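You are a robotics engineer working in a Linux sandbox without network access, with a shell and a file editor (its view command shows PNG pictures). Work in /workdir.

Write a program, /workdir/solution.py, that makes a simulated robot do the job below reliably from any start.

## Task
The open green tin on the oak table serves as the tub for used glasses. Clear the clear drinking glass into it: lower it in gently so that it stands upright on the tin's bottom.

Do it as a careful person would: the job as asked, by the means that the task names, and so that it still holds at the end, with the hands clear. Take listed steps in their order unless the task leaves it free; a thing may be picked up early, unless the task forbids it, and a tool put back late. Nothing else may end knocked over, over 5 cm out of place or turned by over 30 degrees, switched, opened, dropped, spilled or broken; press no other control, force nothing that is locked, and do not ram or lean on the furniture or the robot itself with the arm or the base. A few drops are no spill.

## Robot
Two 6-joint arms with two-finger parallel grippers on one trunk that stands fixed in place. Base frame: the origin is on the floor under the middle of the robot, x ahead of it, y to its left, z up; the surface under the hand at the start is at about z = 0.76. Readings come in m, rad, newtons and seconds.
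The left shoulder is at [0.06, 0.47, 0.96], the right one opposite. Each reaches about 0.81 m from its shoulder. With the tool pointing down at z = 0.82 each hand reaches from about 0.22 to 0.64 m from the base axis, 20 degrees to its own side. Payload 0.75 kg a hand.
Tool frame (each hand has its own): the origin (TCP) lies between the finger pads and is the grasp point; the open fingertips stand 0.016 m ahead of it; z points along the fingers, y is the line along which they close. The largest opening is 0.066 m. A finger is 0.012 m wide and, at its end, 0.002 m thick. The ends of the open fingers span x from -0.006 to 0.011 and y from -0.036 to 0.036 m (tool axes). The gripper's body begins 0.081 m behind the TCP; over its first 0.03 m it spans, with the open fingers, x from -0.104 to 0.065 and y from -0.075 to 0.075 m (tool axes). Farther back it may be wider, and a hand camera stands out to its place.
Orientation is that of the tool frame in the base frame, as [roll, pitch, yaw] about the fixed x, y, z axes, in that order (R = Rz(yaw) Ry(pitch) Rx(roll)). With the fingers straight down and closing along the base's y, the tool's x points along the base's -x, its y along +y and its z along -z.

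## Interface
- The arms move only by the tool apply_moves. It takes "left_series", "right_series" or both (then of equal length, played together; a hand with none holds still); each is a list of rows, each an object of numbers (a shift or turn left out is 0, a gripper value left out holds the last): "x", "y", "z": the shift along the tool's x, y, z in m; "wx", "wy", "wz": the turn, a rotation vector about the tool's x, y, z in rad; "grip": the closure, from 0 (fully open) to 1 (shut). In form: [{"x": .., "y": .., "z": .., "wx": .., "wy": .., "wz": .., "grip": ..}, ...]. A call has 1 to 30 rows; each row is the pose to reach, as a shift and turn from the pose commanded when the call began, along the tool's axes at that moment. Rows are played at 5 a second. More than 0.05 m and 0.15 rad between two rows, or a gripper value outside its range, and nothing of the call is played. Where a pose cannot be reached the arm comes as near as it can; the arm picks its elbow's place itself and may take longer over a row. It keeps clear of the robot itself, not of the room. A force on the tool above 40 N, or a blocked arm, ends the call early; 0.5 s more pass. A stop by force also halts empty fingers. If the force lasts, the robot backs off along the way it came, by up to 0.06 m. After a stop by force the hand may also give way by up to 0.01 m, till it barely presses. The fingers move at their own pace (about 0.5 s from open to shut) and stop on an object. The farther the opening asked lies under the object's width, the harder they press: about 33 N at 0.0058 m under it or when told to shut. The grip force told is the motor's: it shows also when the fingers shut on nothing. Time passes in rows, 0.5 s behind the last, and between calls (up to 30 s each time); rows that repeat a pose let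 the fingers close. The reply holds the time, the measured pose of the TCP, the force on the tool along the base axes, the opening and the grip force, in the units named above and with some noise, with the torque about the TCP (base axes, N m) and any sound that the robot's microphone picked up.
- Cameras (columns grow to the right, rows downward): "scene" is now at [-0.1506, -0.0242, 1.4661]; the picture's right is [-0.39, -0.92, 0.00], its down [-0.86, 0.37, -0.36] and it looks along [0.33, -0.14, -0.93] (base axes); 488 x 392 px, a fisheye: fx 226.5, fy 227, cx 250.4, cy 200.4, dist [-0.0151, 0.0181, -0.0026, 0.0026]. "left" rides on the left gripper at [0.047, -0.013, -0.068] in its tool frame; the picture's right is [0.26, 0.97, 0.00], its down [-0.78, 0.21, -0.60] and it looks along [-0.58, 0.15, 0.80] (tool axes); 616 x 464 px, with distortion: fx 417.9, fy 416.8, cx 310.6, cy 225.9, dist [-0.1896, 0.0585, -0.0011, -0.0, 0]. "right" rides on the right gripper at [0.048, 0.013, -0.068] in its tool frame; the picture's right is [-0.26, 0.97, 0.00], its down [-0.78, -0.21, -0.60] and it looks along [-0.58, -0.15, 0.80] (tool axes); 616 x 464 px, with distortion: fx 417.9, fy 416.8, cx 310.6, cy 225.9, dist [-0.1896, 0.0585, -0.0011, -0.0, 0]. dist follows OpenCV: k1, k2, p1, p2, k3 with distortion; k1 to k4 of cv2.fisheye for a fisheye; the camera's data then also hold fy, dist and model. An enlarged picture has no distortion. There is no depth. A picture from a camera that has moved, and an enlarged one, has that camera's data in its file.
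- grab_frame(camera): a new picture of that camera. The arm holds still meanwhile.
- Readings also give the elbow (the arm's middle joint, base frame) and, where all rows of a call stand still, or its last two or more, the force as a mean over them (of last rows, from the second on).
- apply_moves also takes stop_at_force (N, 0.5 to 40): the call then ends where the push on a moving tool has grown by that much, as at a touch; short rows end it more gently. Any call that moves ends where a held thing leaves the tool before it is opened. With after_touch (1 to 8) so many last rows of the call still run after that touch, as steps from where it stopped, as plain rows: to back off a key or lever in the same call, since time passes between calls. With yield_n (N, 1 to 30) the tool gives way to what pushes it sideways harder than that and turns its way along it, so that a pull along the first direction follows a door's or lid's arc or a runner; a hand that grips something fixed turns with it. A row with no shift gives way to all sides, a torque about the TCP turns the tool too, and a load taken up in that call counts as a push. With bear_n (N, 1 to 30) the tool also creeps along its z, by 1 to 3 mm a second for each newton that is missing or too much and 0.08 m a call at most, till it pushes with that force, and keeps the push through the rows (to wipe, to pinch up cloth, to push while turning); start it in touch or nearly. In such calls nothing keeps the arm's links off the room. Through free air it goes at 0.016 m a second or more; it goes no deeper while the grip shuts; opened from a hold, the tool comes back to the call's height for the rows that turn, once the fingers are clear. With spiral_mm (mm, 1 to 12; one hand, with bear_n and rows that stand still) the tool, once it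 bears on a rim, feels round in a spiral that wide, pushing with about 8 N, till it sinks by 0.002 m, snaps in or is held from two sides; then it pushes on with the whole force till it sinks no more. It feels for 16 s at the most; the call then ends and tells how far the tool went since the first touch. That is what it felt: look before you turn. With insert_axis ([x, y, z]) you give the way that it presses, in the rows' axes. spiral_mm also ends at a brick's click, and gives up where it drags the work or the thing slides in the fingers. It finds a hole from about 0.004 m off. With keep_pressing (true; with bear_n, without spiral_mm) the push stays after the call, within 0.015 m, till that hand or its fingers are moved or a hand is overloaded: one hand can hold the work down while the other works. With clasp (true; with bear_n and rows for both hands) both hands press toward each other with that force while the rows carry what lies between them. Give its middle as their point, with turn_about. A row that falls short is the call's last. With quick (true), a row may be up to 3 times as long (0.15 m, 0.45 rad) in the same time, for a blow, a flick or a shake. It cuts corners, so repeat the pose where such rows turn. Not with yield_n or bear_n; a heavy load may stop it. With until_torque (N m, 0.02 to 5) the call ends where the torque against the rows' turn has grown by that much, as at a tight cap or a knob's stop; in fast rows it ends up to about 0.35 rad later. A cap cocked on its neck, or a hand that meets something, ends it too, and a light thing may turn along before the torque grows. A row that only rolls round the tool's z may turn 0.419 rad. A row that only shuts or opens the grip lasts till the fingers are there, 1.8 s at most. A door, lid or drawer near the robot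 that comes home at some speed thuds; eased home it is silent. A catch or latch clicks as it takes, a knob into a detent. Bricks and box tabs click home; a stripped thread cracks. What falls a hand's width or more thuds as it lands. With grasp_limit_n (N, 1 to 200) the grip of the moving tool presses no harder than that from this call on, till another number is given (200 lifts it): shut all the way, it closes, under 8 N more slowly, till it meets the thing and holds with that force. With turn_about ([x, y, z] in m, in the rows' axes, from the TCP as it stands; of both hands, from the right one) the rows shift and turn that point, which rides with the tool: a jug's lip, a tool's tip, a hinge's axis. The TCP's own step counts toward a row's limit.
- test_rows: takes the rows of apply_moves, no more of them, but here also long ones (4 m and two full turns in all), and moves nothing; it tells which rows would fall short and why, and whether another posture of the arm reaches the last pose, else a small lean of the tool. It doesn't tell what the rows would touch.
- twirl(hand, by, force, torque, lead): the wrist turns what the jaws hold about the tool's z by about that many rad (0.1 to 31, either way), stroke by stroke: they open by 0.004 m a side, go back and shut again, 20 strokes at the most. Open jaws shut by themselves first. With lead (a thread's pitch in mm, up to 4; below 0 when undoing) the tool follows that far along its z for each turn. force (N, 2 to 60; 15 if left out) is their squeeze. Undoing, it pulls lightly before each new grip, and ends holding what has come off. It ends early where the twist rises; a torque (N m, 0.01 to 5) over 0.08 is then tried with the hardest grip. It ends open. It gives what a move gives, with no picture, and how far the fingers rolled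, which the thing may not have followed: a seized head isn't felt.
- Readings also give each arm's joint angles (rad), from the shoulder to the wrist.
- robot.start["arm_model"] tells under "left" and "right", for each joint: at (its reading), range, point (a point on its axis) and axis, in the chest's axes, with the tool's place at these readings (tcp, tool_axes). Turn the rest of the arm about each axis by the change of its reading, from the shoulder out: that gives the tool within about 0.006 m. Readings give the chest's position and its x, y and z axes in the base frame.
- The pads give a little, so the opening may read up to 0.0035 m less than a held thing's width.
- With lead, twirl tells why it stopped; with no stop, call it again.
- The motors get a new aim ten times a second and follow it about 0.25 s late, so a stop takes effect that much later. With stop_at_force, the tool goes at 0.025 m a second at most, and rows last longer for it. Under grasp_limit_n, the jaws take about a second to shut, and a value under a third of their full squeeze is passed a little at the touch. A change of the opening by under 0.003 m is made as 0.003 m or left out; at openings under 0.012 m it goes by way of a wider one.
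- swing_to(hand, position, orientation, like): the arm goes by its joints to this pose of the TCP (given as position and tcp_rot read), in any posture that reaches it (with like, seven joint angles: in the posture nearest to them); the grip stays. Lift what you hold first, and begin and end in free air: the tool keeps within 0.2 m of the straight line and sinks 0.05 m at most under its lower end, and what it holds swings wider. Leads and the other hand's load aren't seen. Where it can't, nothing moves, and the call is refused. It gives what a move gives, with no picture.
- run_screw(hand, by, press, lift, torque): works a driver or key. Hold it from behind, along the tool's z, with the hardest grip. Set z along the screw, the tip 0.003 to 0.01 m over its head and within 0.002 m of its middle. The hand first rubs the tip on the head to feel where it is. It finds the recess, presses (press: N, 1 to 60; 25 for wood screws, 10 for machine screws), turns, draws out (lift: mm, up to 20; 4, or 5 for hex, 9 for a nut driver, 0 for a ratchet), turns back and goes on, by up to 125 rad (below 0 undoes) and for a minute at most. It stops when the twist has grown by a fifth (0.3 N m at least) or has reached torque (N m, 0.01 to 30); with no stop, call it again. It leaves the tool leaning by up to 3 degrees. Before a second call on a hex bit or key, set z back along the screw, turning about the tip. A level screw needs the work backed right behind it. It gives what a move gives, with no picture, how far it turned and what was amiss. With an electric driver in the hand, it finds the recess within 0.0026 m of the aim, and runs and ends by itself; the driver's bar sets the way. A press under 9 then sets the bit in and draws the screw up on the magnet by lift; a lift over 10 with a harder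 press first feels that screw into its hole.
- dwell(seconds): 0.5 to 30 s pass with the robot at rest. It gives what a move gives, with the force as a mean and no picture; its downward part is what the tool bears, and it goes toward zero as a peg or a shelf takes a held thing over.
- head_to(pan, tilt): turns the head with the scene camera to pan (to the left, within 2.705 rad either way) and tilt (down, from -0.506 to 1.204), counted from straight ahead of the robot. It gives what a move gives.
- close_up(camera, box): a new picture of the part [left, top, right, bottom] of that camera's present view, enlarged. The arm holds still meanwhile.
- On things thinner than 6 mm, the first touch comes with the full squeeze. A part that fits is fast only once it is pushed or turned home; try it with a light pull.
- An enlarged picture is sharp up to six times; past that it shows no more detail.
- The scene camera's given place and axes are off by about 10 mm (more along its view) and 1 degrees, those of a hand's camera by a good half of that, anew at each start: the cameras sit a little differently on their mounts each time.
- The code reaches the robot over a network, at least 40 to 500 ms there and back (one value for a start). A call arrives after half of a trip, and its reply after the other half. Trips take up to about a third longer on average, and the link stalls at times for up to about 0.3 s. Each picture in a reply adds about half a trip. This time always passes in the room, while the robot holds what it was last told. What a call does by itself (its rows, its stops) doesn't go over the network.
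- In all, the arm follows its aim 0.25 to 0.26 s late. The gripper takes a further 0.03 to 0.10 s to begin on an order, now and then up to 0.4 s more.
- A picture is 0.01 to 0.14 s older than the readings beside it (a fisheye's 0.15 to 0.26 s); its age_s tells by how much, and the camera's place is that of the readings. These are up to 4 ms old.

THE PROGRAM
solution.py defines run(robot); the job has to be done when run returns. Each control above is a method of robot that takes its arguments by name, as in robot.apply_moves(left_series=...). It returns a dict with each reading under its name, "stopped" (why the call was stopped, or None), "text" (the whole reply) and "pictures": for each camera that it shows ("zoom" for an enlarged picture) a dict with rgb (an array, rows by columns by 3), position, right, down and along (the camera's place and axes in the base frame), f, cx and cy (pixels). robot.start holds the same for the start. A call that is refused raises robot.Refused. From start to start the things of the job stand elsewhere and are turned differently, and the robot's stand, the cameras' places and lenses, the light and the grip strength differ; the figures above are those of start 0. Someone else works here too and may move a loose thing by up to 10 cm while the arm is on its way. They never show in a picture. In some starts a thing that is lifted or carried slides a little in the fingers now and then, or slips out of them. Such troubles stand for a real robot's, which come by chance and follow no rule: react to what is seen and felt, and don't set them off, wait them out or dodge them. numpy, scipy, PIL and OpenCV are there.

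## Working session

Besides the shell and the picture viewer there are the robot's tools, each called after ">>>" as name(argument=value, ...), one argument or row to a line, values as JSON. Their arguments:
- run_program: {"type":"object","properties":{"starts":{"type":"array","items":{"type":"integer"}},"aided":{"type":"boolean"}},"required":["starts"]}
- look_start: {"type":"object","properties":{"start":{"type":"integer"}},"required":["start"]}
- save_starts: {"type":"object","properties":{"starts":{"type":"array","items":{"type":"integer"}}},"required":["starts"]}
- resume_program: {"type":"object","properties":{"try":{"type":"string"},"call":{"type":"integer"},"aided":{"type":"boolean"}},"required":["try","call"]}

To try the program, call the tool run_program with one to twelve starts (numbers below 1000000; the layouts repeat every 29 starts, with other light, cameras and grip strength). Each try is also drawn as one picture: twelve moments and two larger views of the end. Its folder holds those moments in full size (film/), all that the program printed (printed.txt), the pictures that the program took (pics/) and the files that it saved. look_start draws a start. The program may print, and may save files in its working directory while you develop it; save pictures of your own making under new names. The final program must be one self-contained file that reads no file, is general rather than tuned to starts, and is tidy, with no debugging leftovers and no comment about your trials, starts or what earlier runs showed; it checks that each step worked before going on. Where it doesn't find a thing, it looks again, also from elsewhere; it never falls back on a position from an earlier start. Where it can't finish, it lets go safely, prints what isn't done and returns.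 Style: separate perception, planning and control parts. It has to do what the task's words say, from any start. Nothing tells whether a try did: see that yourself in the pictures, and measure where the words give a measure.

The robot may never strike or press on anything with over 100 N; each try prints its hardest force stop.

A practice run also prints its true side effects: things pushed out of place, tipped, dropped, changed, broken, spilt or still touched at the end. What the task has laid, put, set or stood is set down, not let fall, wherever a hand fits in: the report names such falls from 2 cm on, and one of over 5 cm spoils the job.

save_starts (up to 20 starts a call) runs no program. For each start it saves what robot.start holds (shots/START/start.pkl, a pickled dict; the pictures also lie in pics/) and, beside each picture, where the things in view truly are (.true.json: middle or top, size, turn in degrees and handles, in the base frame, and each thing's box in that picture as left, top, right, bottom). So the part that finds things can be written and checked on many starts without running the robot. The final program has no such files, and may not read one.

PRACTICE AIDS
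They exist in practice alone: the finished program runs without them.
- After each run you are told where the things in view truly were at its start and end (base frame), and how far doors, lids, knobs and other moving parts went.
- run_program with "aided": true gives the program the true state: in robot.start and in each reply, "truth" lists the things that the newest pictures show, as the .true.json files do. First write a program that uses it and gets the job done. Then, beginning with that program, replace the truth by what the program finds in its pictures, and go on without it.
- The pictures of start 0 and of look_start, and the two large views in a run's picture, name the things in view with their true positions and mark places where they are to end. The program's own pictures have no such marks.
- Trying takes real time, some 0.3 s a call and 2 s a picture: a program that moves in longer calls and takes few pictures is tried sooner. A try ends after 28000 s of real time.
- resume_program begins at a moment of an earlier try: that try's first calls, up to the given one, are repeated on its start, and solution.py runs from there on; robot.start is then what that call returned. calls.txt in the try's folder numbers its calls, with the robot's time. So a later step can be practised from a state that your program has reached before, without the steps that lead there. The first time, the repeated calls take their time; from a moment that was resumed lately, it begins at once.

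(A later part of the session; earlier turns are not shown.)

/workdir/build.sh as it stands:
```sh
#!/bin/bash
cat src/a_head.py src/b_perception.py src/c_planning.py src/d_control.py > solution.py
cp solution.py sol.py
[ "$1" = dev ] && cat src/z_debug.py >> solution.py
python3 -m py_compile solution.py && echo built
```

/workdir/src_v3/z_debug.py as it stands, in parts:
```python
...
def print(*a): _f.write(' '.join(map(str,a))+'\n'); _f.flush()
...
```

```bash
cd /workdir; ls runs/024_start127 runs/024_start127/film; head -80 runs/024_start127/out.txt; head -70 runs/024_start127/moves.txt | cut -c1-260
```

```text
runs/024_start127:
calls.txt
film
film.png
log.pkl
moves.txt
out.txt
pics
printed.txt
solution.py

runs/024_start127/film:
00_0s.png
01_39s.png
02_80s.png
03_132s.png
04_196s.png
05_303s.png
06_398s.png
07_510s.png
08_627s.png
09_760s.png
10_904s.png
11_1009s.png
survey t 9.9 glass [475 -90 852] err [28  4  0] tin [365 104 845] err [27  6  0] tilt 0
plan right 27.5 -1 None right
  locate [327 109 838] err [-11  11  -7] skew [ 5.2 -0.5 -1.8] off [-5  1 12] 0.73
align shift [-38   5   3] tin err [-11  11   0]
survey t 21.7 glass [437 -86 852] err [-10   8   0] tin [327 109 845] err [-11  11   0] tilt 0
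plan right 25.0 -1 None right
  locate [441 -89 849] err [-6  5 -3] skew [ 5.  -1.3 -0.1] off [-5  1 12] 0.73
  locate [442 -89 849] err [-5  5 -3] skew [ 4.2 -1.1 -2.1] off [-6  1 12] 0.73
 preclose t38.9 gap 0.0659 F 6.3 tcp [ 471 -110  828] str 0.460 | glass [447 -94 806] tilt 0 foot 0.76 intool [15 26 20]
 closed t41.5 gap 0.0048 F 5.8 tcp [ 471 -108  829] str 0.460 | glass [449 -87 810] tilt 8 foot 0.757 intool [ 9 29 19]
  hold lean 25.0
 lifted t46.9 gap 0.0046 F -12.8 tcp [ 467 -113  954] str 0.487 | glass [442 -90 935] tilt 7 foot 0.883 intool [10 32 20]
  tin_near err [-11  11   0]
  STOPPED apply_moves stopped in row 8 (right hand): the held thing left the tool; the commanded pose is now the measured one
  NOTE heard: thud
Setback: the glass slipped out of the fingers.
  truth {'name': 'tumbler', 'centre': [0.516, -0.151, 0.798], 'size': [0.08, 0.078, 0.092], 'yaw': 37.0, 'tilt': 87, 'foot_top_z': [0.74, 0.855]}
  tin_near err [-11  11   0]
  tin_near err [-11  11   0]
  tin_near err [-11  11   0]
Setback: no upright glass is to be seen.
  truth {'name': 'tumbler', 'centre': [0.516, -0.151, 0.798], 'size': [0.08, 0.078, 0.092], 'yaw': 37.0, 'tilt': 87, 'foot_top_z': [0.74, 0.855]}
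  tin_near err [-11  11   0]
  tin_near err [-11  11   0]
  tin_near err [-11  11   0]
Setback: no upright glass is to be seen.
  truth {'name': 'tumbler', 'centre': [0.516, -0.151, 0.798], 'size': [0.08, 0.078, 0.092], 'yaw': 37.0, 'tilt': 87, 'foot_top_z': [0.74, 0.855]}
  tin_near err [-11  11   0]
  tin_near err [-11  11   0]
  tin_near err [-11  11   0]
Setback: no upright glass is to be seen.
  truth {'name': 'tumbler', 'centre': [0.516, -0.151, 0.798], 'size': [0.08, 0.078, 0.092], 'yaw': 37.0, 'tilt': 87, 'foot_top_z': [0.74, 0.855]}
  tin_near err [-11  10   0]
  tin_near err [-11  11   0]
  tin_near err [-11  11   0]
Setback: no upright glass is to be seen.
  truth {'name': 'tumbler', 'centre': [0.516, -0.151, 0.798], 'size': [0.08, 0.078, 0.092], 'yaw': 37.0, 'tilt': 87, 'foot_top_z': [0.74, 0.855]}
  tin_near err [-11  11   0]
  tin_near err [-11  11   0]
  tin_near err [-11  11   0]
Setback: no upright glass is to be seen.
  truth {'name': 'tumbler', 'centre': [0.516, -0.151, 0.798], 'size': [0.08, 0.078, 0.092], 'yaw': 37.0, 'tilt': 87, 'foot_top_z': [0.74, 0.855]}
  tin_near err [-11  11   0]
  tin_near err [-11  10   0]
  tin_near err [-11  11   0]
Setback: no upright glass is to be seen.
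  truth {'name': 'tumbler', 'centre': [0.516, -0.151, 0.798], 'size': [0.08, 0.078, 0.092], 'yaw': 37.0, 'tilt': 87, 'foot_top_z': [0.74, 0.855]}
  tin_near err [-11  11   0]
  tin_near err [-11  11   0]
  tin_near err [-11  11   0]
Setback: no upright glass is to be seen.
  truth {'name': 'tumbler', 'centre': [0.516, -0.151, 0.798], 'size': [0.08, 0.078, 0.092], 'yaw': 37.0, 'tilt': 87, 'foot_top_z': [0.74, 0.855]}
  tin_near err [-11  11   0]
  tin_near err [-11  11   0]
  tin_near err [-11  11   0]
Setback: no upright glass is to be seen.
  truth {'name': 'tumbler', 'centre': [0.516, -0.151, 0.798], 'size': [0.08, 0.078, 0.092], 'yaw': 37.0, 'tilt': 87, 'foot_top_z': [0.74, 0.855]}
  tin_near err [-11  11   0]
  tin_near err [-11  11   0]
  tin_near err [-11  11   0]
Setback: no upright glass is to be seen.
  truth {'name': 'tumbler', 'centre': [0.516, -0.151, 0.798], 'size': [0.08, 0.078, 0.092], 'yaw': 37.0, 'tilt': 87, 'foot_top_z': [0.74, 0.855]}
  tin_near err [-11  11   0]
  tin_near err [-11  10   0]
  tin_near err [-11  11   0]
Setback: no upright glass is to be seen.
  truth {'name': 'tumbler', 'centre': [0.516, -0.151, 0.798], 'size': [0.08, 0.078, 0.092], 'yaw': 37.0, 'tilt': 87, 'foot_top_z': [0.74, 0.855]}
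Not done: the glass was not lowered to stand in the tin (no upright glass is to be seen).
fmax 21 END [0.516, -0.151, 0.798] 87 [0.338, 0.098, 0.802]
2.7 left survey str 0.406 cmd r -27 z 20 pos [ 282  470 1099] Fr 11.8 Fz 5.7 |F| 13.2 Fb -6.7 gap 0.0659 gf 0.1 
6.0 right survey str 0.404 cmd r -55 z 61 pos [ 283 -470 1096] Fr 7.6 Fz -1.8 |F| 7.8 Fb -7.3 gap 0.0659 gf 0.0 
16.6 right align_head str 0.471 cmd r 39 z -94 pos [ 249  -46 1024] Fr -16.9 Fz -5.5 |F| 17.7 Fb 4.4 gap 0.0659 gf 0.0 
21.7 right survey str 0.399 cmd r -323 z 202 pos [ 282 -465 1092] Fr -4.9 Fz -10.8 |F| 11.9 Fb -2.0 gap 0.0659 gf 0.0 
27.1 right pick str 0.516 cmd r 132 z -116 pos [ 382 -123  984] Fr -20.4 Fz -6.5 |F| 21.4 Fb 2.9 gap 0.0659 gf 0.1 
30.5 right locate str 0.450 cmd r 83 z -71 pos [ 440 -109  895] Fr 4.3 Fz 6.6 |F| 8.0 Fb 5.3 gap 0.0659 gf 0.1 
31.6 right locate str 0.445 cmd r -3 z -7 pos [ 439 -112  888] Fr 1.5 Fz 4.9 |F| 5.2 Fb 4.4 gap 0.0659 gf 0.1 
33.9 right locate str 0.445 cmd r 3 z 0 pos [ 452 -130  883] Fr -12.8 Fz 1.1 |F| 12.9 Fb 4.1 gap 0.0659 gf 0.1 
34.9 right locate str 0.448 cmd r 4 z 5 pos [ 454 -128  887] Fr -17.7 Fz -0.1 |F| 17.7 Fb 4.1 gap 0.0659 gf 0.1 
36.9 right locate str 0.454 cmd r 14 z -35 pos [ 464 -120  853] Fr -17.0 Fz 3.9 |F| 17.4 Fb 6.6 gap 0.0659 gf 0.0 
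38.9 right locate str 0.460 cmd r 10 z -25 pos [ 471 -110  828] Fr -14.1 Fz 4.9 |F| 14.9 Fb 6.3 gap 0.0659 gf 0.0 
41.5 right set_opening str 0.460 cmd r 0 z 0 pos [ 471 -108  829] Fr -2.3 Fz 5.6 |F| 6.1 Fb 5.8 gap 0.0048 gf 33.1 
44.4 right lift str 0.470 cmd r 4 z 75 pos [ 465 -113  873] Fr -2.2 Fz -13.2 |F| 13.4 Fb -12.5 gap 0.0046 gf 33.3 
46.9 right lift str 0.487 cmd r -3 z 80 pos [ 467 -113  954] Fr -0.8 Fz -14.0 |F| 14.0 Fb -12.8 gap 0.0046 gf 32.9 
51.1 right tin_near str 0.519 cmd r 89 z 1 pos [408 -12 984] Fr -6.0 Fz -4.1 |F| 7.3 Fb -1.5 gap 0.0 gf 25.4 STOP
53.0 right set_opening str 0.519 cmd r 0 z 0 pos [408 -12 984] Fr -6.8 Fz -3.3 |F| 7.5 Fb -0.5 gap 0.0417 gf 0.0 
57.2 right survey str 0.400 cmd r -311 z 313 pos [ 282 -471 1093] Fr 3.0 Fz -8.4 |F| 9.0 Fb -7.2 gap 0.0417 gf 0.1 
58.5 right set_opening str 0.400 cmd r 0 z 0 pos [ 282 -471 1094] Fr 3.7 Fz -5.6 |F| 6.8 Fb -6.1 gap 0.0657 gf 0.1 
85.5 left tin_near str 0.401 cmd r -158 z -2 pos [ 119  262 1097] Fr -9.3 Fz -7.5 |F| 12.1 Fb 3.7 gap 0.0659 gf 0.1 
89.8 right tin_near str 0.399 cmd r -140 z -3 pos [ 117 -262 1097] Fr -9.8 Fz -8.9 |F| 13.2 Fb 3.5 gap 0.0657 gf 0.1 
119.0 left tin_near str 0.403 cmd r -265 z -0 pos [ 252  572 1098] Fr -7.8 Fz -5.5 |F| 9.8 Fb 3.5 gap 0.0659 gf 0.1 
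124.5 right tin_near str 0.400 cmd r -282 z 2 pos [ 252 -571 1098] Fr -10.9 Fz -7.9 |F| 13.5 Fb 4.9 gap 0.0657 gf 0.0 
151.1 left survey str 0.404 cmd r -24 z -0 pos [ 279  473 1098] Fr -9.8 Fz -8.0 |F| 12.7 Fb 3.8 gap 0.0659 gf 0.1 
153.4 right survey str 0.401 cmd r -19 z 0 pos [ 278 -472 1097] Fr -7.1 Fz -6.7 |F| 9.8 Fb 2.4 gap 0.0657 gf 0.1 
181.5 left tin_near str 0.402 cmd r -161 z -1 pos [ 121  260 1096] Fr -9.6 Fz -7.0 |F| 11.9 Fb 4.2 gap 0.0659 gf 0.2 
185.8 right tin_near str 0.399 cmd r -145 z -0 pos [ 118 -262 1097] Fr -9.4 Fz -9.7 |F| 13.5 Fb 2.7 gap 0.0657 gf 0.0 
213.9 left tin_near str 0.401 cmd r -267 z -2 pos [ 251  572 1096] Fr -9.7 Fz -7.6 |F| 12.3 Fb 3.9 gap 0.0659 gf 0.1 
219.5 right tin_near str 0.398 cmd r -282 z -1 pos [ 250 -572 1095] Fr -8.7 Fz -7.6 |F| 11.5 Fb 3.2 gap 0.0657 gf 0.1 
246.4 left survey str 0.404 cmd r -22 z 1 pos [ 279  471 1098] Fr -9.8 Fz -8.4 |F| 12.9 Fb 3.6 gap 0.0659 gf 0.0 
248.7 right survey str 0.401 cmd r -18 z 3 pos [ 280 -471 1097] Fr -5.2 Fz -9.6 |F| 10.9 Fb -0.9 gap 0.0657 gf 0.1 
277.3 left tin_near str 0.402 cmd r -164 z 1 pos [ 122  262 1097] Fr -9.3 Fz -7.1 |F| 11.7 Fb 3.9 gap 0.0659 gf 0.1 
281.7 right tin_near str 0.399 cmd r -144 z 1 pos [ 118 -264 1098] Fr -10.2 Fz -9.0 |F| 13.6 Fb 3.8 gap 0.0657 gf 0.1 
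311.1 left tin_near str 0.403 cmd r -269 z 0 pos [ 251  571 1098] Fr -9.7 Fz -7.1 |F| 12.1 Fb 4.3 gap 0.0659 gf 0.0 
316.5 right tin_near str 0.398 cmd r -280 z -0 pos [ 251 -571 1095] Fr -10.2 Fz -8.2 |F| 13.1 Fb 4.2 gap 0.0657 gf 0.2 
343.4 left survey str 0.403 cmd r -24 z 0 pos [ 279  471 1098] Fr -9.3 Fz -9.0 |F| 13.0 Fb 2.9 gap 0.0659 gf 0.0 
345.7 right survey str 0.401 cmd r -17 z 1 pos [ 280 -471 1097] Fr -7.3 Fz -10.0 |F| 12.5 Fb 0.6 gap 0.0657 gf 0.0 
373.9 left tin_near str 0.402 cmd r -160 z 2 pos [ 119  264 1098] Fr -10.4 Fz -8.0 |F| 13.2 Fb 4.4 gap 0.0659 gf 0.0 
378.1 right tin_near str 0.400 cmd r -147 z 0 pos [ 120 -262 1098] Fr -9.5 Fz -10.3 |F| 14.1 Fb 2.5 gap 0.0657 gf 0.0 
407.5 left tin_near str 0.403 cmd r -267 z -0 pos [ 254  570 1096] Fr -10.0 Fz -8.5 |F| 13.3 Fb 3.7 gap 0.0659 gf 0.0 
413.0 right tin_near str 0.399 cmd r -282 z 2 pos [ 251 -572 1095] Fr -10.9 Fz -8.9 |F| 14.1 Fb 4.3 gap 0.0657 gf 0.0 
439.4 left survey str 0.404 cmd r -25 z 1 pos [ 280  472 1098] Fr -7.4 Fz -7.2 |F| 10.4 Fb 2.3 gap 0.0659 gf 0.0 
441.7 right survey str 0.401 cmd r -18 z 1 pos [ 281 -471 1097] Fr -1.7 Fz -2.3 |F| 3.3 Fb 0.2 gap 0.0657 gf 0.1 
469.1 left tin_near str 0.403 cmd r -160 z 1 pos [ 121  261 1098] Fr -9.4 Fz -9.9 |F| 13.7 Fb 2.5 gap 0.0659 gf 0.1 
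473.4 right tin_near str 0.399 cmd r -146 z 2 pos [ 118 -262 1097] Fr -11.0 Fz -8.5 |F| 13.9 Fb 4.7 gap 0.0657 gf 0.1 
502.4 left tin_near str 0.402 cmd r -265 z -3 pos [ 252  572 1096] Fr -10.0 Fz -7.6 |F| 12.5 Fb 4.2 gap 0.0659 gf 0.1 
507.9 right tin_near str 0.399 cmd r -281 z 0 pos [ 251 -571 1097] Fr -10.6 Fz -9.2 |F| 14.1 Fb 3.9 gap 0.0657 gf 0.1 
534.6 left survey str 0.404 cmd r -23 z 1 pos [ 280  472 1099] Fr -8.7 Fz -8.5 |F| 12.2 Fb 2.6 gap 0.0659 gf 0.0 
536.9 right survey str 0.401 cmd r -18 z 0 pos [ 279 -472 1097] Fr -10.0 Fz -9.4 |F| 13.7 Fb 3.2 gap 0.0657 gf 0.2 
564.7 left tin_near str 0.402 cmd r -163 z -0 pos [ 120  262 1097] Fr -9.8 Fz -6.9 |F| 12.0 Fb 4.5 gap 0.0659 gf 0.1 
569.0 right tin_near str 0.399 cmd r -146 z 1 pos [ 118 -262 1098] Fr -10.0 Fz -8.8 |F| 13.4 Fb 3.7 gap 0.0657 gf 0.0 
597.9 left tin_near str 0.402 cmd r -267 z -0 pos [ 254  570 1096] Fr -9.0 Fz -7.6 |F| 11.8 Fb 3.3 gap 0.0659 gf 0.0 
603.3 right tin_near str 0.399 cmd r -283 z 2 pos [ 252 -571 1096] Fr -10.5 Fz -8.9 |F| 13.9 Fb 4.0 gap 0.0657 gf 0.1 
629.1 left survey str 0.404 cmd r -24 z 2 pos [ 280  473 1098] Fr -8.3 Fz -9.5 |F| 12.8 Fb 1.7 gap 0.0659 gf 0.0 
631.5 right survey str 0.401 cmd r -18 z 2 pos [ 280 -472 1097] Fr -4.2 Fz -2.6 |F| 5.0 Fb 2.1 gap 0.0657 gf 0.1 
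658.6 left tin_near str 0.402 cmd r -163 z 1 pos [ 119  262 1098] Fr -10.2 Fz -7.2 |F| 12.5 Fb 4.6 gap 0.0659 gf 0.2 
662.9 right tin_near str 0.401 cmd r -145 z -0 pos [ 118 -261 1098] Fr -9.0 Fz -6.8 |F| 11.3 Fb 3.9 gap 0.0657 gf 0.0 
692.1 left tin_near str 0.402 cmd r -266 z -2 pos [ 252  572 1097] Fr -9.9 Fz -7.6 |F| 12.5 Fb 4.1 gap 0.0659 gf 0.0 
697.6 right tin_near str 0.400 cmd r -284 z 2 pos [ 252 -572 1096] Fr -9.9 Fz -9.5 |F| 13.8 Fb 3.2 gap 0.0657 gf 0.2 
724.0 left survey str 0.404 cmd r -24 z 1 pos [ 280  471 1098] Fr -9.4 Fz -7.4 |F| 12.0 Fb 3.8 gap 0.0659 gf 0.1 
726.2 right survey str 0.401 cmd r -20 z 1 pos [ 279 -474 1098] Fr -3.5 Fz -6.3 |F| 7.3 Fb -0.5 gap 0.0657 gf 0.1 
754.1 left tin_near str 0.402 cmd r -162 z 1 pos [ 119  262 1098] Fr -9.1 Fz -8.9 |F| 12.9 Fb 2.8 gap 0.0659 gf 0.1 
758.4 right tin_near str 0.400 cmd r -144 z -2 pos [ 118 -260 1096] Fr -9.6 Fz -7.0 |F| 11.9 Fb 4.2 gap 0.0657 gf 0.1 
787.0 left tin_near str 0.402 cmd r -266 z -2 pos [ 253  571 1096] Fr -9.0 Fz -10.8 |F| 14.2 Fb 1.6 gap 0.0659 gf 0.0 
792.5 right tin_near str 0.399 cmd r -284 z 1 pos [ 251 -574 1096] Fr -10.4 Fz -9.0 |F| 13.9 Fb 3.9 gap 0.0657 gf 0.0 
818.0 left survey str 0.403 cmd r -24 z 2 pos [ 278  472 1099] Fr -8.2 Fz -8.3 |F| 11.7 Fb 2.4 gap 0.0659 gf 0.0 
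820.3 right survey str 0.402 cmd r -20 z 1 pos [ 279 -472 1098] Fr -4.0 Fz -4.6 |F| 6.4 Fb 0.9 gap 0.0657 gf 0.2 
848.0 left tin_near str 0.402 cmd r -161 z -2 pos [ 122  262 1096] Fr -9.0 Fz -6.8 |F| 11.4 Fb 3.8 gap 0.0659 gf 0.1 
852.3 right tin_near str 0.399 cmd r -145 z -1 pos [ 119 -261 1097] Fr -9.5 Fz -9.3 |F| 13.4 Fb 3.0 gap 0.0657 gf 0.1 
881.4 left tin_near str 0.401 cmd r -267 z -2 pos [ 252  571 1095] Fr -11.1 Fz -8.4 |F| 14.1 Fb 4.7 gap 0.0659 gf 0.1 
886.9 right tin_near str 0.399 cmd r -281 z 2 pos [ 250 -574 1096] Fr -9.2 Fz -7.1 |F| 11.7 Fb 3.9 gap 0.0657 gf 0.1 
```

```bash
cd /workdir; cat runs/024_start127/printed.txt | head; cat slips.py; cat summ.py; ls runs | cut -c1-3 | uniq -c; python3 slips.py 0{05,06,07,08,09,10,11,12,13,14,15,16,17,18,19,20,21,22,23,24}
```

```text
import sys,re,glob,numpy as np
import stops
R=stops.rows; n=0; car=0
for r in R:
    p=r['p']
    if p and p['gf']>10 and p['tag']=='set_opening' and r['tag']=='lift': car+=1
for d in sorted(set(r['d'] for r in R)):
    L=open('runs/'+d+'/moves.txt').read().split('\n'); out=open('runs/'+d+'/out.txt').read()
    tr=re.findall(r"slipped out of the fingers.\n  truth (.*)",out); k=0; t0=z0=None; held=False
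    for l in L:
        m=re.match(r'(\S+) (\w+) (\w+) .*pos \[(.*)\].*gap (\S+) gf (\S+)',l)
        if not m: continue
        g,gf=float(m[5]),float(m[6]); pos=np.array(m[4].split(),float); pin=0.001<g<0.016 and gf>5
        if m[3]=='set_opening':
            held=pin; t0=float(m[1]); p0=pos; continue
        if held and not pin:
            t=eval(tr[k]) if k<len(tr) else {}; k+=1; held=False
            print(d,m[3],'dt %.1f'%(float(m[1])-t0),'moved',(pos-p0).astype(int),'gap',g,gf,'->',t.get('centre'),t.get('tilt'),'from',p0[:2])
print('carries',car)
import sys,glob,re
for d in sorted(glob.glob(f'runs/{sys.argv[1]}_*'),key=lambda d:int(d.split('start')[1])):
    t=open(d+'/out.txt').read().split('\n')
    plans=[l[5:].split(' [')[0].replace(' None','').rsplit(' ',1)[0] if 'None' in l else l[5:].split(' [')[0]+'>T' for l in t if l.startswith('plan')]
    plans=[p for i,p in enumerate(plans) if i or len(plans)==1]
    print(d[5:],'|',' ; '.join(plans),'|',[l[:4] for l in t if l.startswith(('Done','Not done'))],[l for l in t if l.startswith('fmax')][0][:7],'stops',sum('STOPPED' in l for l in t))
    for l in t:
        if l.startswith(('Setback','While','Traceback','  NOTE')) or 'tin_near err None' in l: print('     ',l[:130])
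    for i,l in enumerate(t):
        if l.startswith(' closed') and 'intool' in l:
            seq=[re.search(r'tilt (\d+).*intool \[(.*)\]',x) for x in t[i:i+8] if x.startswith((' closed',' lifted',' over',' touch')) and 'intool' in x][:4]
            print('      hold',' > '.join(f"{m[1]}deg({','.join(m[2].split())})" for m in seq))
      1 003
      1 004
      2 005
      8 006
      2 007
      2 008
      4 009
     12 010
      1 011
      6 012
      6 013
      6 014
      1 015
      1 016
      4 017
      8 018
      6 022
     12 023
     12 024
010_start32 lift dt 6.4 moved [ -1   6 114] gap 0.0 22.7 -> [0.232, -0.072, 0.783] 114 from [ 302. -109.]
010_start41 lift dt 6.2 moved [ -1   0 108] gap 0.0 18.0 -> [0.236, -0.144, 0.806] 0 from [ 257. -154.]
013_start2 lift dt 3.4 moved [ 0 -2 45] gap 0.0 24.7 -> [0.686, -0.096, 0.806] 0 from [ 691. -106.]
018_start15 lift dt 3.9 moved [-26  22  55] gap 0.0 17.8 -> [0.614, 0.069, 0.806] 0 from [629.  53.]
018_start60 lift dt 2.9 moved [-2 -2 46] gap 0.0113 0.0 -> [0.674, -0.092, 0.808] 4 from [654. -74.]
023_start1013 lift dt 1.2 moved [-8 18 15] gap 0.0086 0.2 -> [0.338, -0.109, 0.811] 7 from [372. -96.]
023_start1026 lift dt 4.6 moved [ -2  -2 123] gap 0.0 25.9 -> [0.552, -0.182, 0.798] 87 from [ 470. -113.]
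023_start1046 lift dt 4.1 moved [-33  24  43] gap 0.0 24.5 -> [0.615, 0.031, 0.806] 0 from [629.   4.]
023_start73 lift dt 2.6 moved [-28  23  38] gap 0.0123 0.1 -> [0.594, 0.055, 0.824] 4 from [628.  68.]
024_start119 lift dt 4.7 moved [-8 20 99] gap 0.0 24.8 -> [0.351, -0.063, 0.806] 0 from [363. -85.]
024_start125 lift dt 6.2 moved [-11  17  98] gap 0.0 22.8 -> [0.382, -0.042, 0.806] 0 from [412. -30.]
024_start127 tin_near dt 9.6 moved [-63  96 155] gap 0.0 25.4 -> [0.516, -0.151, 0.798] 87 from [ 471. -108.]
carries 168
```

```bash
cd /workdir; head -20 runs/023_start1026/out.txt; sed -n 8,20p runs/023_start1026/moves.txt
```

```text
survey t 7.9 glass [447 -80 852] err [ 0 14  0] tin [343 112 845] err [ 5 14  0] tilt 0
plan right 25.0 -1 None right
  locate [330 109 843] err [-8 11 -2] skew [ 4.9  0.5 -1.7] off [-7 -5  9] 0.97
align shift [-13  -3 -12] tin err [-8 11  0]
survey t 16.9 glass [434 -83 852] err [-13  11   0] tin [330 109 845] err [-8 11  0] tilt 0
plan right 25.0 -1 None right
  locate [443 -90 850] err [-4  4 -2] skew [ 5.3 -0.5 -0. ] off [-7 -5  9] 0.97
  locate [443 -90 849] err [-4  4 -3] skew [ 3.9 -0.7 -1.8] off [-7 -5  9] 0.97
 preclose t29.8 gap 0.0659 F 5.1 tcp [ 469 -114  829] str 0.459 | glass [447 -94 806] tilt 0 foot 0.76 intool [12 27 22]
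 closed t31.4 gap 0.0056 F 3.9 tcp [ 470 -113  828] str 0.460 | glass [446 -94 808] tilt 3 foot 0.759 intool [13 29 19]
  hold lean 25.0
  STOPPED apply_moves stopped in row 7 (right hand): the held thing left the tool; the commanded pose is now the measured one
Setback: the glass slipped out of the fingers.
  truth {'name': 'tumbler', 'centre': [0.552, -0.182, 0.798], 'size': [0.08, 0.078, 0.092], 'yaw': 46.0, 'tilt': 87, 'foot_top_z': [0.74, 0.855]}
  tin_near err [-8 11  0]
  tin_near err [-8 11  0]
  tin_near err [-8 11  0]
Setback: no upright glass is to be seen.
  truth {'name': 'tumbler', 'centre': [0.552, -0.182, 0.798], 'size': [0.08, 0.078, 0.092], 'yaw': 46.0, 'tilt': 87, 'foot_top_z': [0.74, 0.855]}
  tin_near err [-8 11  0]
25.8 right locate str 0.449 cmd r 2 z 0 pos [ 454 -129  887] Fr 5.2 Fz 6.8 |F| 8.6 Fb 5.4 gap 0.0659 gf 0.0 
27.4 right locate str 0.451 cmd r 13 z -36 pos [ 462 -124  846] Fr -16.9 Fz 3.2 |F| 17.2 Fb 5.7 gap 0.0659 gf 0.1 
28.2 right locate str 0.455 cmd r 5 z 5 pos [ 465 -120  852] Fr -17.4 Fz 1.7 |F| 17.6 Fb 4.5 gap 0.0659 gf 0.1 
29.8 right locate str 0.459 cmd r 8 z -25 pos [ 469 -114  829] Fr -17.1 Fz 3.3 |F| 17.4 Fb 5.1 gap 0.0659 gf 0.1 
31.4 right set_opening str 0.460 cmd r 0 z 0 pos [ 470 -113  828] Fr -11.7 Fz 2.7 |F| 12.1 Fb 3.9 gap 0.0056 gf 32.9 
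33.6 right lift str 0.472 cmd r 4 z 75 pos [ 466 -115  874] Fr -1.6 Fz -13.0 |F| 13.1 Fb -12.4 gap 0.0043 gf 32.9 
36.0 right lift str 0.485 cmd r -4 z 79 pos [ 468 -115  951] Fr 5.0 Fz 2.9 |F| 5.8 Fb 1.0 gap 0.0 gf 25.9 STOP
37.1 right set_opening str 0.484 cmd r 0 z 0 pos [ 467 -115  951] Fr -3.2 Fz -1.4 |F| 3.5 Fb -0.2 gap 0.042 gf 0.1 
38.3 right survey str 0.497 cmd r 1 z 39 pos [ 466 -116  971] Fr -1.0 Fz -10.1 |F| 10.2 Fb -8.9 gap 0.042 gf 0.1 
39.3 right survey str 0.500 cmd r 1 z 19 pos [ 467 -114  990] Fr -1.1 Fz -9.9 |F| 10.0 Fb -8.5 gap 0.042 gf 0.1 
42.7 right survey str 0.404 cmd r -304 z 260 pos [ 281 -472 1104] Fr 10.4 Fz 3.1 |F| 11.0 Fb -7.2 gap 0.042 gf 0.1 
43.7 right set_opening str 0.404 cmd r 0 z 0 pos [ 281 -473 1104] Fr 7.6 Fz 2.0 |F| 7.9 Fb -5.4 gap 0.0659 gf 0.1 
59.5 left tin_near str 0.401 cmd r -160 z -0 pos [ 119  263 1097] Fr -9.5 Fz -8.4 |F| 12.8 Fb 3.4 gap 0.0659 gf 0.0 
```

```bash
cd /workdir; cat > slides.py <<'E'
import glob,re,numpy as np
n=0
for d in sorted(glob.glob('runs/*/out.txt')):
    t=open(d).read().split('\n'); seq=[]; lean=None
    for l in t:
        m=re.search(r'^ (\w+).* gap (\S+) .*tilt (\d+).*intool \[(.*)\]',l)
        if 'hold lean' in l: lean=l.split()[-1]
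        if not m: continue
        if m[1]=='closed': seq=[]; n+=1
        if m[1] in('closed','lifted','over','touch'):
            v=np.array(m[4].split(),float)
            if seq and np.linalg.norm(v-seq[-1][1])>7 and float(m[2])>0.001:
                print(d[5:-8],'lean',lean,seq[-1][0],seq[-1][1],seq[-1][2],'->',m[1],v,m[3],'gap',seq[-1][3],m[2],'|d| %.0f'%np.linalg.norm(v-seq[-1][1]))
            seq.append((m[1],v,m[3],m[2]))
print(n)
E
python3 slides.py; cat pinch.py | head -60
```

```text
008_start0 lean None lifted [ 3. 29. 16.] 7 -> over [11. 27. 19.] 5 gap 0.0032 0.0032 |d| 9
009_start14 lean None lifted [ 40. -26.  25.] 2 -> over [ 32. -34.  25.] 5 gap 0.0064 0.0064 |d| 11
010_start34 lean None lifted [17. 41. 21.] 5 -> over [11. 46. 27.] 7 gap 0.004 0.0034 |d| 10
010_start35 lean None lifted [  8. -30.  21.] 6 -> over [  5. -23.  24.] 4 gap 0.0035 0.0035 |d| 8
010_start35 lean None touch [  7. -24.  25.] 5 -> over [  8. -31.  23.] 6 gap 0.0035 0.0035 |d| 7
010_start39 lean None lifted [ 27. -33.  24.] 2 -> over [ 19. -34.  21.] 5 gap 0.0059 0.0059 |d| 9
010_start40 lean None lifted [20. 35. 22.] 4 -> over [16. 48. 21.] 8 gap 0.0046 0.0046 |d| 14
010_start45 lean None lifted [  6. -31.  21.] 2 -> over [  5. -34.  28.] 2 gap 0.0041 0.0037 |d| 8
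012_start32 lean 20.0 lifted [ 17. -23.  24.] 4 -> over [ 14. -30.  21.] 7 gap 0.0057 0.0057 |d| 8
012_start35 lean 10.0 lifted [ 6. 40. 23.] 2 -> over [12. 46. 24.] 5 gap 0.0039 0.0039 |d| 9
012_start41 lean 22.5 closed [15. 39. 23.] 5 -> lifted [15. 39. 41.] 5 gap 0.0042 0.0032 |d| 18
012_start41 lean 22.5 lifted [15. 39. 41.] 5 -> over [16. 48. 40.] 7 gap 0.0032 0.0032 |d| 9
013_start14 lean 57.5 closed [ 41. -36.  10.] 4 -> over [ 39. -36.  22.] 12 gap 0.0084 0.0055 |d| 12
013_start14 lean 57.5 closed [42. 48. 16.] 10 -> over [38. 46. 25.] 11 gap 0.0061 0.0046 |d| 10
013_start14 lean 57.5 closed [ 45. -45.  14.] 9 -> over [ 33. -39.  33.] 20 gap 0.0046 0.0032 |d| 23
013_start2 lean 47.5 closed [29. 16. 29.] 3 -> over [23. 17. 36.] 5 gap 0.007 0.0047 |d| 9
013_start2 lean 52.5 closed [33. 15. 30.] 3 -> over [29. 17. 37.] 6 gap 0.0062 0.0042 |d| 8
013_start2 lean 57.5 closed [ 51. -62.  12.] 3 -> over [ 50. -64.  23.] 4 gap 0.0056 0.0035 |d| 11
013_start2 lean 57.5 closed [ 52. -64.  13.] 6 -> over [ 49. -66.  22.] 6 gap 0.0055 0.0042 |d| 10
013_start31 lean 57.5 closed [38. 12. 27.] 2 -> over [34. 12. 36.] 3 gap 0.0068 0.0046 |d| 10
013_start31 lean 57.5 closed [45. 10. 20.] 3 -> over [37. 14. 34.] 8 gap 0.0086 0.0045 |d| 17
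013_start43 lean 57.5 closed [47. 36. 16.] 2 -> lifted [41. 38. 23.] 7 gap 0.0081 0.0056 |d| 9
013_start43 lean 57.5 lifted [41. 38. 23.] 7 -> over [33. 44. 23.] 17 gap 0.0056 0.0056 |d| 10
013_start43 lean 57.5 closed [46. 18. 20.] 4 -> over [38. 21. 34.] 9 gap 0.0081 0.0042 |d| 16
013_start43 lean 57.5 closed [ 52. -53.  17.] 6 -> over [ 47. -51.  29.] 8 gap 0.0048 0.0039 |d| 13
014_start15 lean 40.0 closed [26. 28. 30.] 3 -> lifted [21. 31. 34.] 9 gap 0.0071 0.0053 |d| 7
014_start15 lean 47.5 lifted [33. 32. 33.] 7 -> over [23. 31. 47.] 16 gap 0.0064 0.0032 |d| 17
014_start2 lean 45.0 closed [26. 17. 33.] 3 -> over [25. 21. 47.] 3 gap 0.0068 0.0039 |d| 15
014_start2 lean 50.0 closed [ 36. -59.  18.] 7 -> over [ 34. -53.  22.] 4 gap 0.006 0.0055 |d| 7
014_start2 lean 52.5 closed [ 39. -59.  23.] 5 -> over [ 38. -51.  26.] 2 gap 0.0051 0.005 |d| 9
014_start2 lean 52.5 over [ 38. -51.  26.] 2 -> touch [ 38. -58.  30.] 8 gap 0.005 0.0039 |d| 8
014_start2 lean 57.5 closed [41. 12. 24.] 3 -> over [37. 16. 33.] 1 gap 0.0075 0.006 |d| 11
014_start2 lean 52.5 closed [37. 12. 27.] 4 -> lifted [33. 14. 35.] 8 gap 0.0076 0.005 |d| 9
014_start2 lean 47.5 closed [28. 15. 28.] 3 -> over [26. 22. 28.] 7 gap 0.0076 0.0067 |d| 7
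014_start2 lean 47.5 closed [29. 16. 30.] 3 -> over [26. 22. 34.] 2 gap 0.007 0.0058 |d| 8
014_start31 lean 50.0 closed [31. 16. 31.] 2 -> over [23. 20. 40.] 6 gap 0.0072 0.0046 |d| 13
014_start31 lean 57.5 closed [ 51. -61.  13.] 3 -> over [ 44. -56.  26.] 3 gap 0.0048 0.0037 |d| 16
014_start31 lean 57.5 over [ 44. -56.  26.] 3 -> touch [ 51. -63.  25.] 7 gap 0.0037 0.0037 |d| 10
014_start31 lean 50.0 closed [36. 12. 30.] 3 -> lifted [32. 14. 37.] 7 gap 0.0073 0.0048 |d| 8
014_start31 lean 57.5 closed [ 44. -60.  14.] 4 -> over [ 40. -52.  19.] 4 gap 0.0068 0.0064 |d| 10
014_start31 lean 57.5 over [ 40. -52.  19.] 4 -> touch [ 44. -60.  16.] 7 gap 0.0064 0.0064 |d| 9
014_start31 lean 57.5 closed [ 51. -63.   8.] 5 -> over [ 44. -56.  22.] 5 gap 0.0072 0.0054 |d| 17
014_start31 lean 57.5 over [ 44. -56.  22.] 5 -> touch [ 47. -64.  20.] 10 gap 0.0054 0.0054 |d| 9
014_start43 lean 42.5 closed [28. 38. 25.] 2 -> lifted [22. 43. 24.] 9 gap 0.0062 0.005 |d| 8
018_start2 lean 57.5 closed [46.  7. 23.] 5 -> over [46. 16. 40.] 6 gap 0.0081 0.0039 |d| 19
018_start2 lean 57.5 over [46. 16. 40.] 6 -> touch [41.  9. 40.] 6 gap 0.0039 0.004 |d| 9
018_start2 lean 57.5 closed [ 48. -53.  18.] 6 -> over [ 43. -51.  26.] 3 gap 0.0066 0.0045 |d| 10
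018_start2 lean 57.5 closed [45.  6. 22.] 4 -> over [42. 15. 38.] 1 gap 0.0089 0.0053 |d| 19
018_start2 lean 57.5 over [42. 15. 38.] 1 -> touch [35.  8. 41.] 12 gap 0.0053 0.005 |d| 10
018_start2 lean 57.5 closed [47.  7. 30.] 4 -> over [48. 16. 40.] 4 gap 0.0044 0.0026 |d| 13
018_start2 lean 57.5 over [48. 16. 40.] 4 -> touch [43.  8. 39.] 6 gap 0.0026 0.0025 |d| 9
018_start2 lean 57.5 closed [ 50. -52.  18.] 3 -> over [ 46. -50.  30.] 6 gap 0.0052 0.0039 |d| 13
018_start2 lean 57.5 closed [45.  8. 28.] 5 -> over [43. 17. 37.] 5 gap 0.0065 0.0043 |d| 13
018_start2 lean 57.5 over [43. 17. 37.] 5 -> touch [39. 11. 39.] 8 gap 0.0043 0.0042 |d| 7
018_start2 lean 57.5 closed [ 48. -50.  15.] 4 -> over [ 44. -49.  25.] 5 gap 0.0073 0.0048 |d| 11
018_start2 lean 57.5 closed [45.  9. 25.] 4 -> over [44. 19. 43.] 6 gap 0.0084 0.0036 |d| 21
018_start2 lean 57.5 over [44. 19. 43.] 6 -> touch [42. 11. 41.] 4 gap 0.0036 0.0035 |d| 8
018_start31 lean 47.5 closed [29. 16. 31.] 2 -> over [24. 23. 35.] 5 gap 0.0072 0.0058 |d| 9
018_start31 lean 50.0 closed [ 37. -52.  19.] 3 -> over [ 34. -46.  22.] 9 gap 0.0073 0.0073 |d| 7
018_start31 lean 50.0 over [ 34. -46.  22.] 9 -> touch [ 37. -54.  20.] 3 gap 0.0073 0.0073 |d| 9
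018_start31 lean 40.0 closed [22. 18. 31.] 2 -> lifted [17. 22. 34.] 7 gap 0.0065 0.0055 |d| 7
018_start43 lean 57.5 closed [ 42. -51.  18.] 5 -> over [ 36. -45.  29.] 2 gap 0.0073 0.0053 |d| 14
018_start43 lean 57.5 over [ 36. -45.  29.] 2 -> touch [ 34. -56.  28.] 15 gap 0.0053 0.0042 |d| 11
018_start60 lean 47.5 over [24. 18. 29.] 6 -> touch [24. 11. 30.] 6 gap 0.006 0.006 |d| 7
022_start31 lean 47.5 lifted [ 34. -51.  22.] 4 -> over [ 38. -45.  27.] 3 gap 0.0059 0.0059 |d| 9
023_start1021 lean 12.5 lifted [ 4. 42. 14.] 4 -> over [ 9. 47. 14.] 6 gap 0.0048 0.0048 |d| 7
023_start1029 lean 42.5 closed [27. 37. 22.] 1 -> lifted [19. 39. 28.] 6 gap 0.0069 0.0044 |d| 10
023_start1046 lean 37.5 lifted [24. 21. 30.] 2 -> over [20. 15. 37.] 15 gap 0.0064 0.0048 |d| 10
023_start1046 lean 40.0 over [22. 22. 30.] 3 -> touch [19. 17. 35.] 6 gap 0.0064 0.0055 |d| 8
024_start116 lean 40.0 over [ 19. -37.  24.] 7 -> touch [ 36. -38.  23.] 5 gap 0.0066 0.0062 |d| 17
024_start119 lean 7.5 over [  5. -31.  11.] 9 -> touch [  5. -30.  18.] 10 gap 0.003 0.0025 |d| 7
024_start125 lean 0.0 closed [ 5. 34.  9.] 6 -> lifted [ 4. 35. 37.] 6 gap 0.0038 0.0025 |d| 28
024_start125 lean 0.0 lifted [ 4. 35. 37.] 6 -> over [10. 33. 45.] 3 gap 0.0025 0.0025 |d| 10
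024_start128 lean 20.0 lifted [10. 36. 16.] 8 -> over [10. 49. 11.] 13 gap 0.0033 0.0033 |d| 14
024_start129 lean 27.5 closed [20. 42. 29.] 2 -> lifted [30. 35. 60.] 1 gap 0.006 0.0025 |d| 33
024_start129 lean 27.5 lifted [30. 35. 60.] 1 -> over [26. 27. 65.] 5 gap 0.0025 0.0025 |d| 10
024_start129 lean 27.5 over [26. 27. 65.] 5 -> touch [25. 33. 59.] 3 gap 0.0025 0.0025 |d| 9
024_start132 lean 0.0 lifted [ 5. 43. 11.] 3 -> over [ 3. 36. 14.] 2 gap 0.004 0.0037 |d| 8
180
import sys,glob,pickle,numpy as np
from scipy.spatial.transform import Rotation as R
rows=[]
for p in sys.argv[1:]:
  for f in sorted(glob.glob(f'runs/{p}_*/log.pkl')):
    L=[e for e in pickle.load(open(f,'rb')) if e['name']=='grab_frame' and e['args']['camera']!='scene' and 'tumbler' in e['truth']]
    for a,b,c in zip(L,L[1:],L[2:]):
        h=a['args']['camera']
        if b['args']['camera']==h and a['st'][h+'_finger_gap']>0.03 and 0.001<b['st'][h+'_finger_gap']<0.012:
            M=R.from_euler('xyz',a['st'][h+'_tcp_rot']).as_matrix(); y=M[:,1]*[1,1,0]; y/=np.linalg.norm(y); ah=np.cross(y,[0,0,1])
            lean=np.degrees(np.arctan2(M[:,2]@ah,-M[2,2])); g0=np.array(a['truth']['tumbler']['centre']); d=np.array(b['truth']['tumbler']['centre'])-g0
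            side=np.sign((np.array(a['st'][h+'_position'])-g0)@y)
            rows.append((lean,f.split('/')[1],h[0],side,d@ah*1000,d@y*side*1000,b['truth']['tumbler']['tilt'],c['truth']['tumbler']['tilt'],b['st'][h+'_finger_gap']*1000))
for r in sorted(rows): print('lean %3.0f %-12s %s %+d fwd %5.1f out %5.1f tilt %2d>%2d gap %.1f'%r)
```

```bash
cd /workdir; ls runs/024_start127/pics | head -30; sed -n 1,45p runs/024_start127/calls.txt | cut -c1-150
```

```text
000_left.json
000_left.png
000_right.json
000_right.png
000_scene.json
000_scene.png
005_scene.json
005_scene.png
007_scene.json
007_scene.png
008_zoom.json
008_zoom.png
009_zoom.json
009_zoom.png
010_zoom.json
010_zoom.png
013_right.json
013_right.png
014_zoom.json
014_zoom.png
017_zoom.json
017_zoom.png
018_zoom.json
018_zoom.png
019_zoom.json
019_zoom.png
022_right.json
022_right.png
025_right.json
025_right.png
1 2.7 s apply_moves
2 6.0 s apply_moves
3 7.6 s head_to
4 8.0 s grab_frame
5 9.9 s head_to
6 10.3 s grab_frame
7 10.9 s close_up
8 11.5 s close_up
9 12.3 s close_up
10 16.6 s apply_moves
11 17.0 s grab_frame
12 17.7 s close_up
13 21.7 s apply_moves
14 22.1 s close_up
15 22.7 s close_up
16 23.5 s close_up
17 27.1 s apply_moves
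18 27.5 s grab_frame
19 30.5 s apply_moves
20 31.6 s apply_moves
21 32.0 s grab_frame
22 33.9 s apply_moves
23 34.9 s apply_moves
24 36.9 s apply_moves
25 38.9 s apply_moves
26 39.3 s grab_frame
27 41.5 s apply_moves
28 41.9 s grab_frame
29 44.4 s apply_moves
30 46.9 s apply_moves
31 47.3 s grab_frame
32 47.9 s close_up
33 51.1 s apply_moves
34 51.5 s grab_frame
35 53.0 s apply_moves
36 57.2 s apply_moves
37 58.5 s apply_moves
38 58.9 s close_up
39 59.5 s close_up
40 60.2 s close_up
41 61.1 s close_up
42 61.9 s close_up
43 62.8 s close_up
44 63.6 s close_up
45 64.5 s close_up
```

View /workdir/runs/024_start127/film.png

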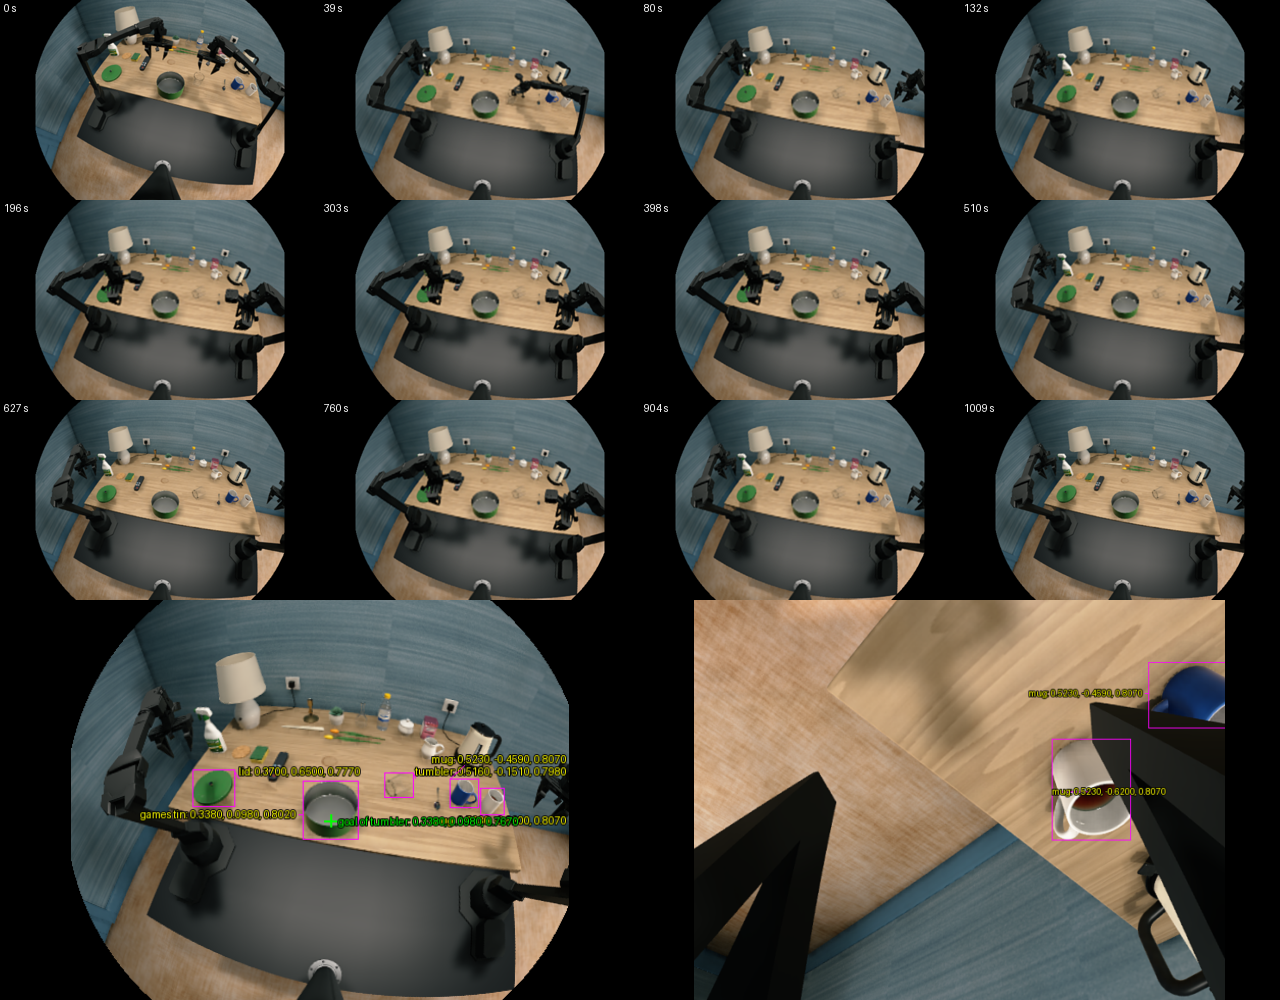

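```bash
cd /workdir; ./build.sh dev
```

```text
built
```

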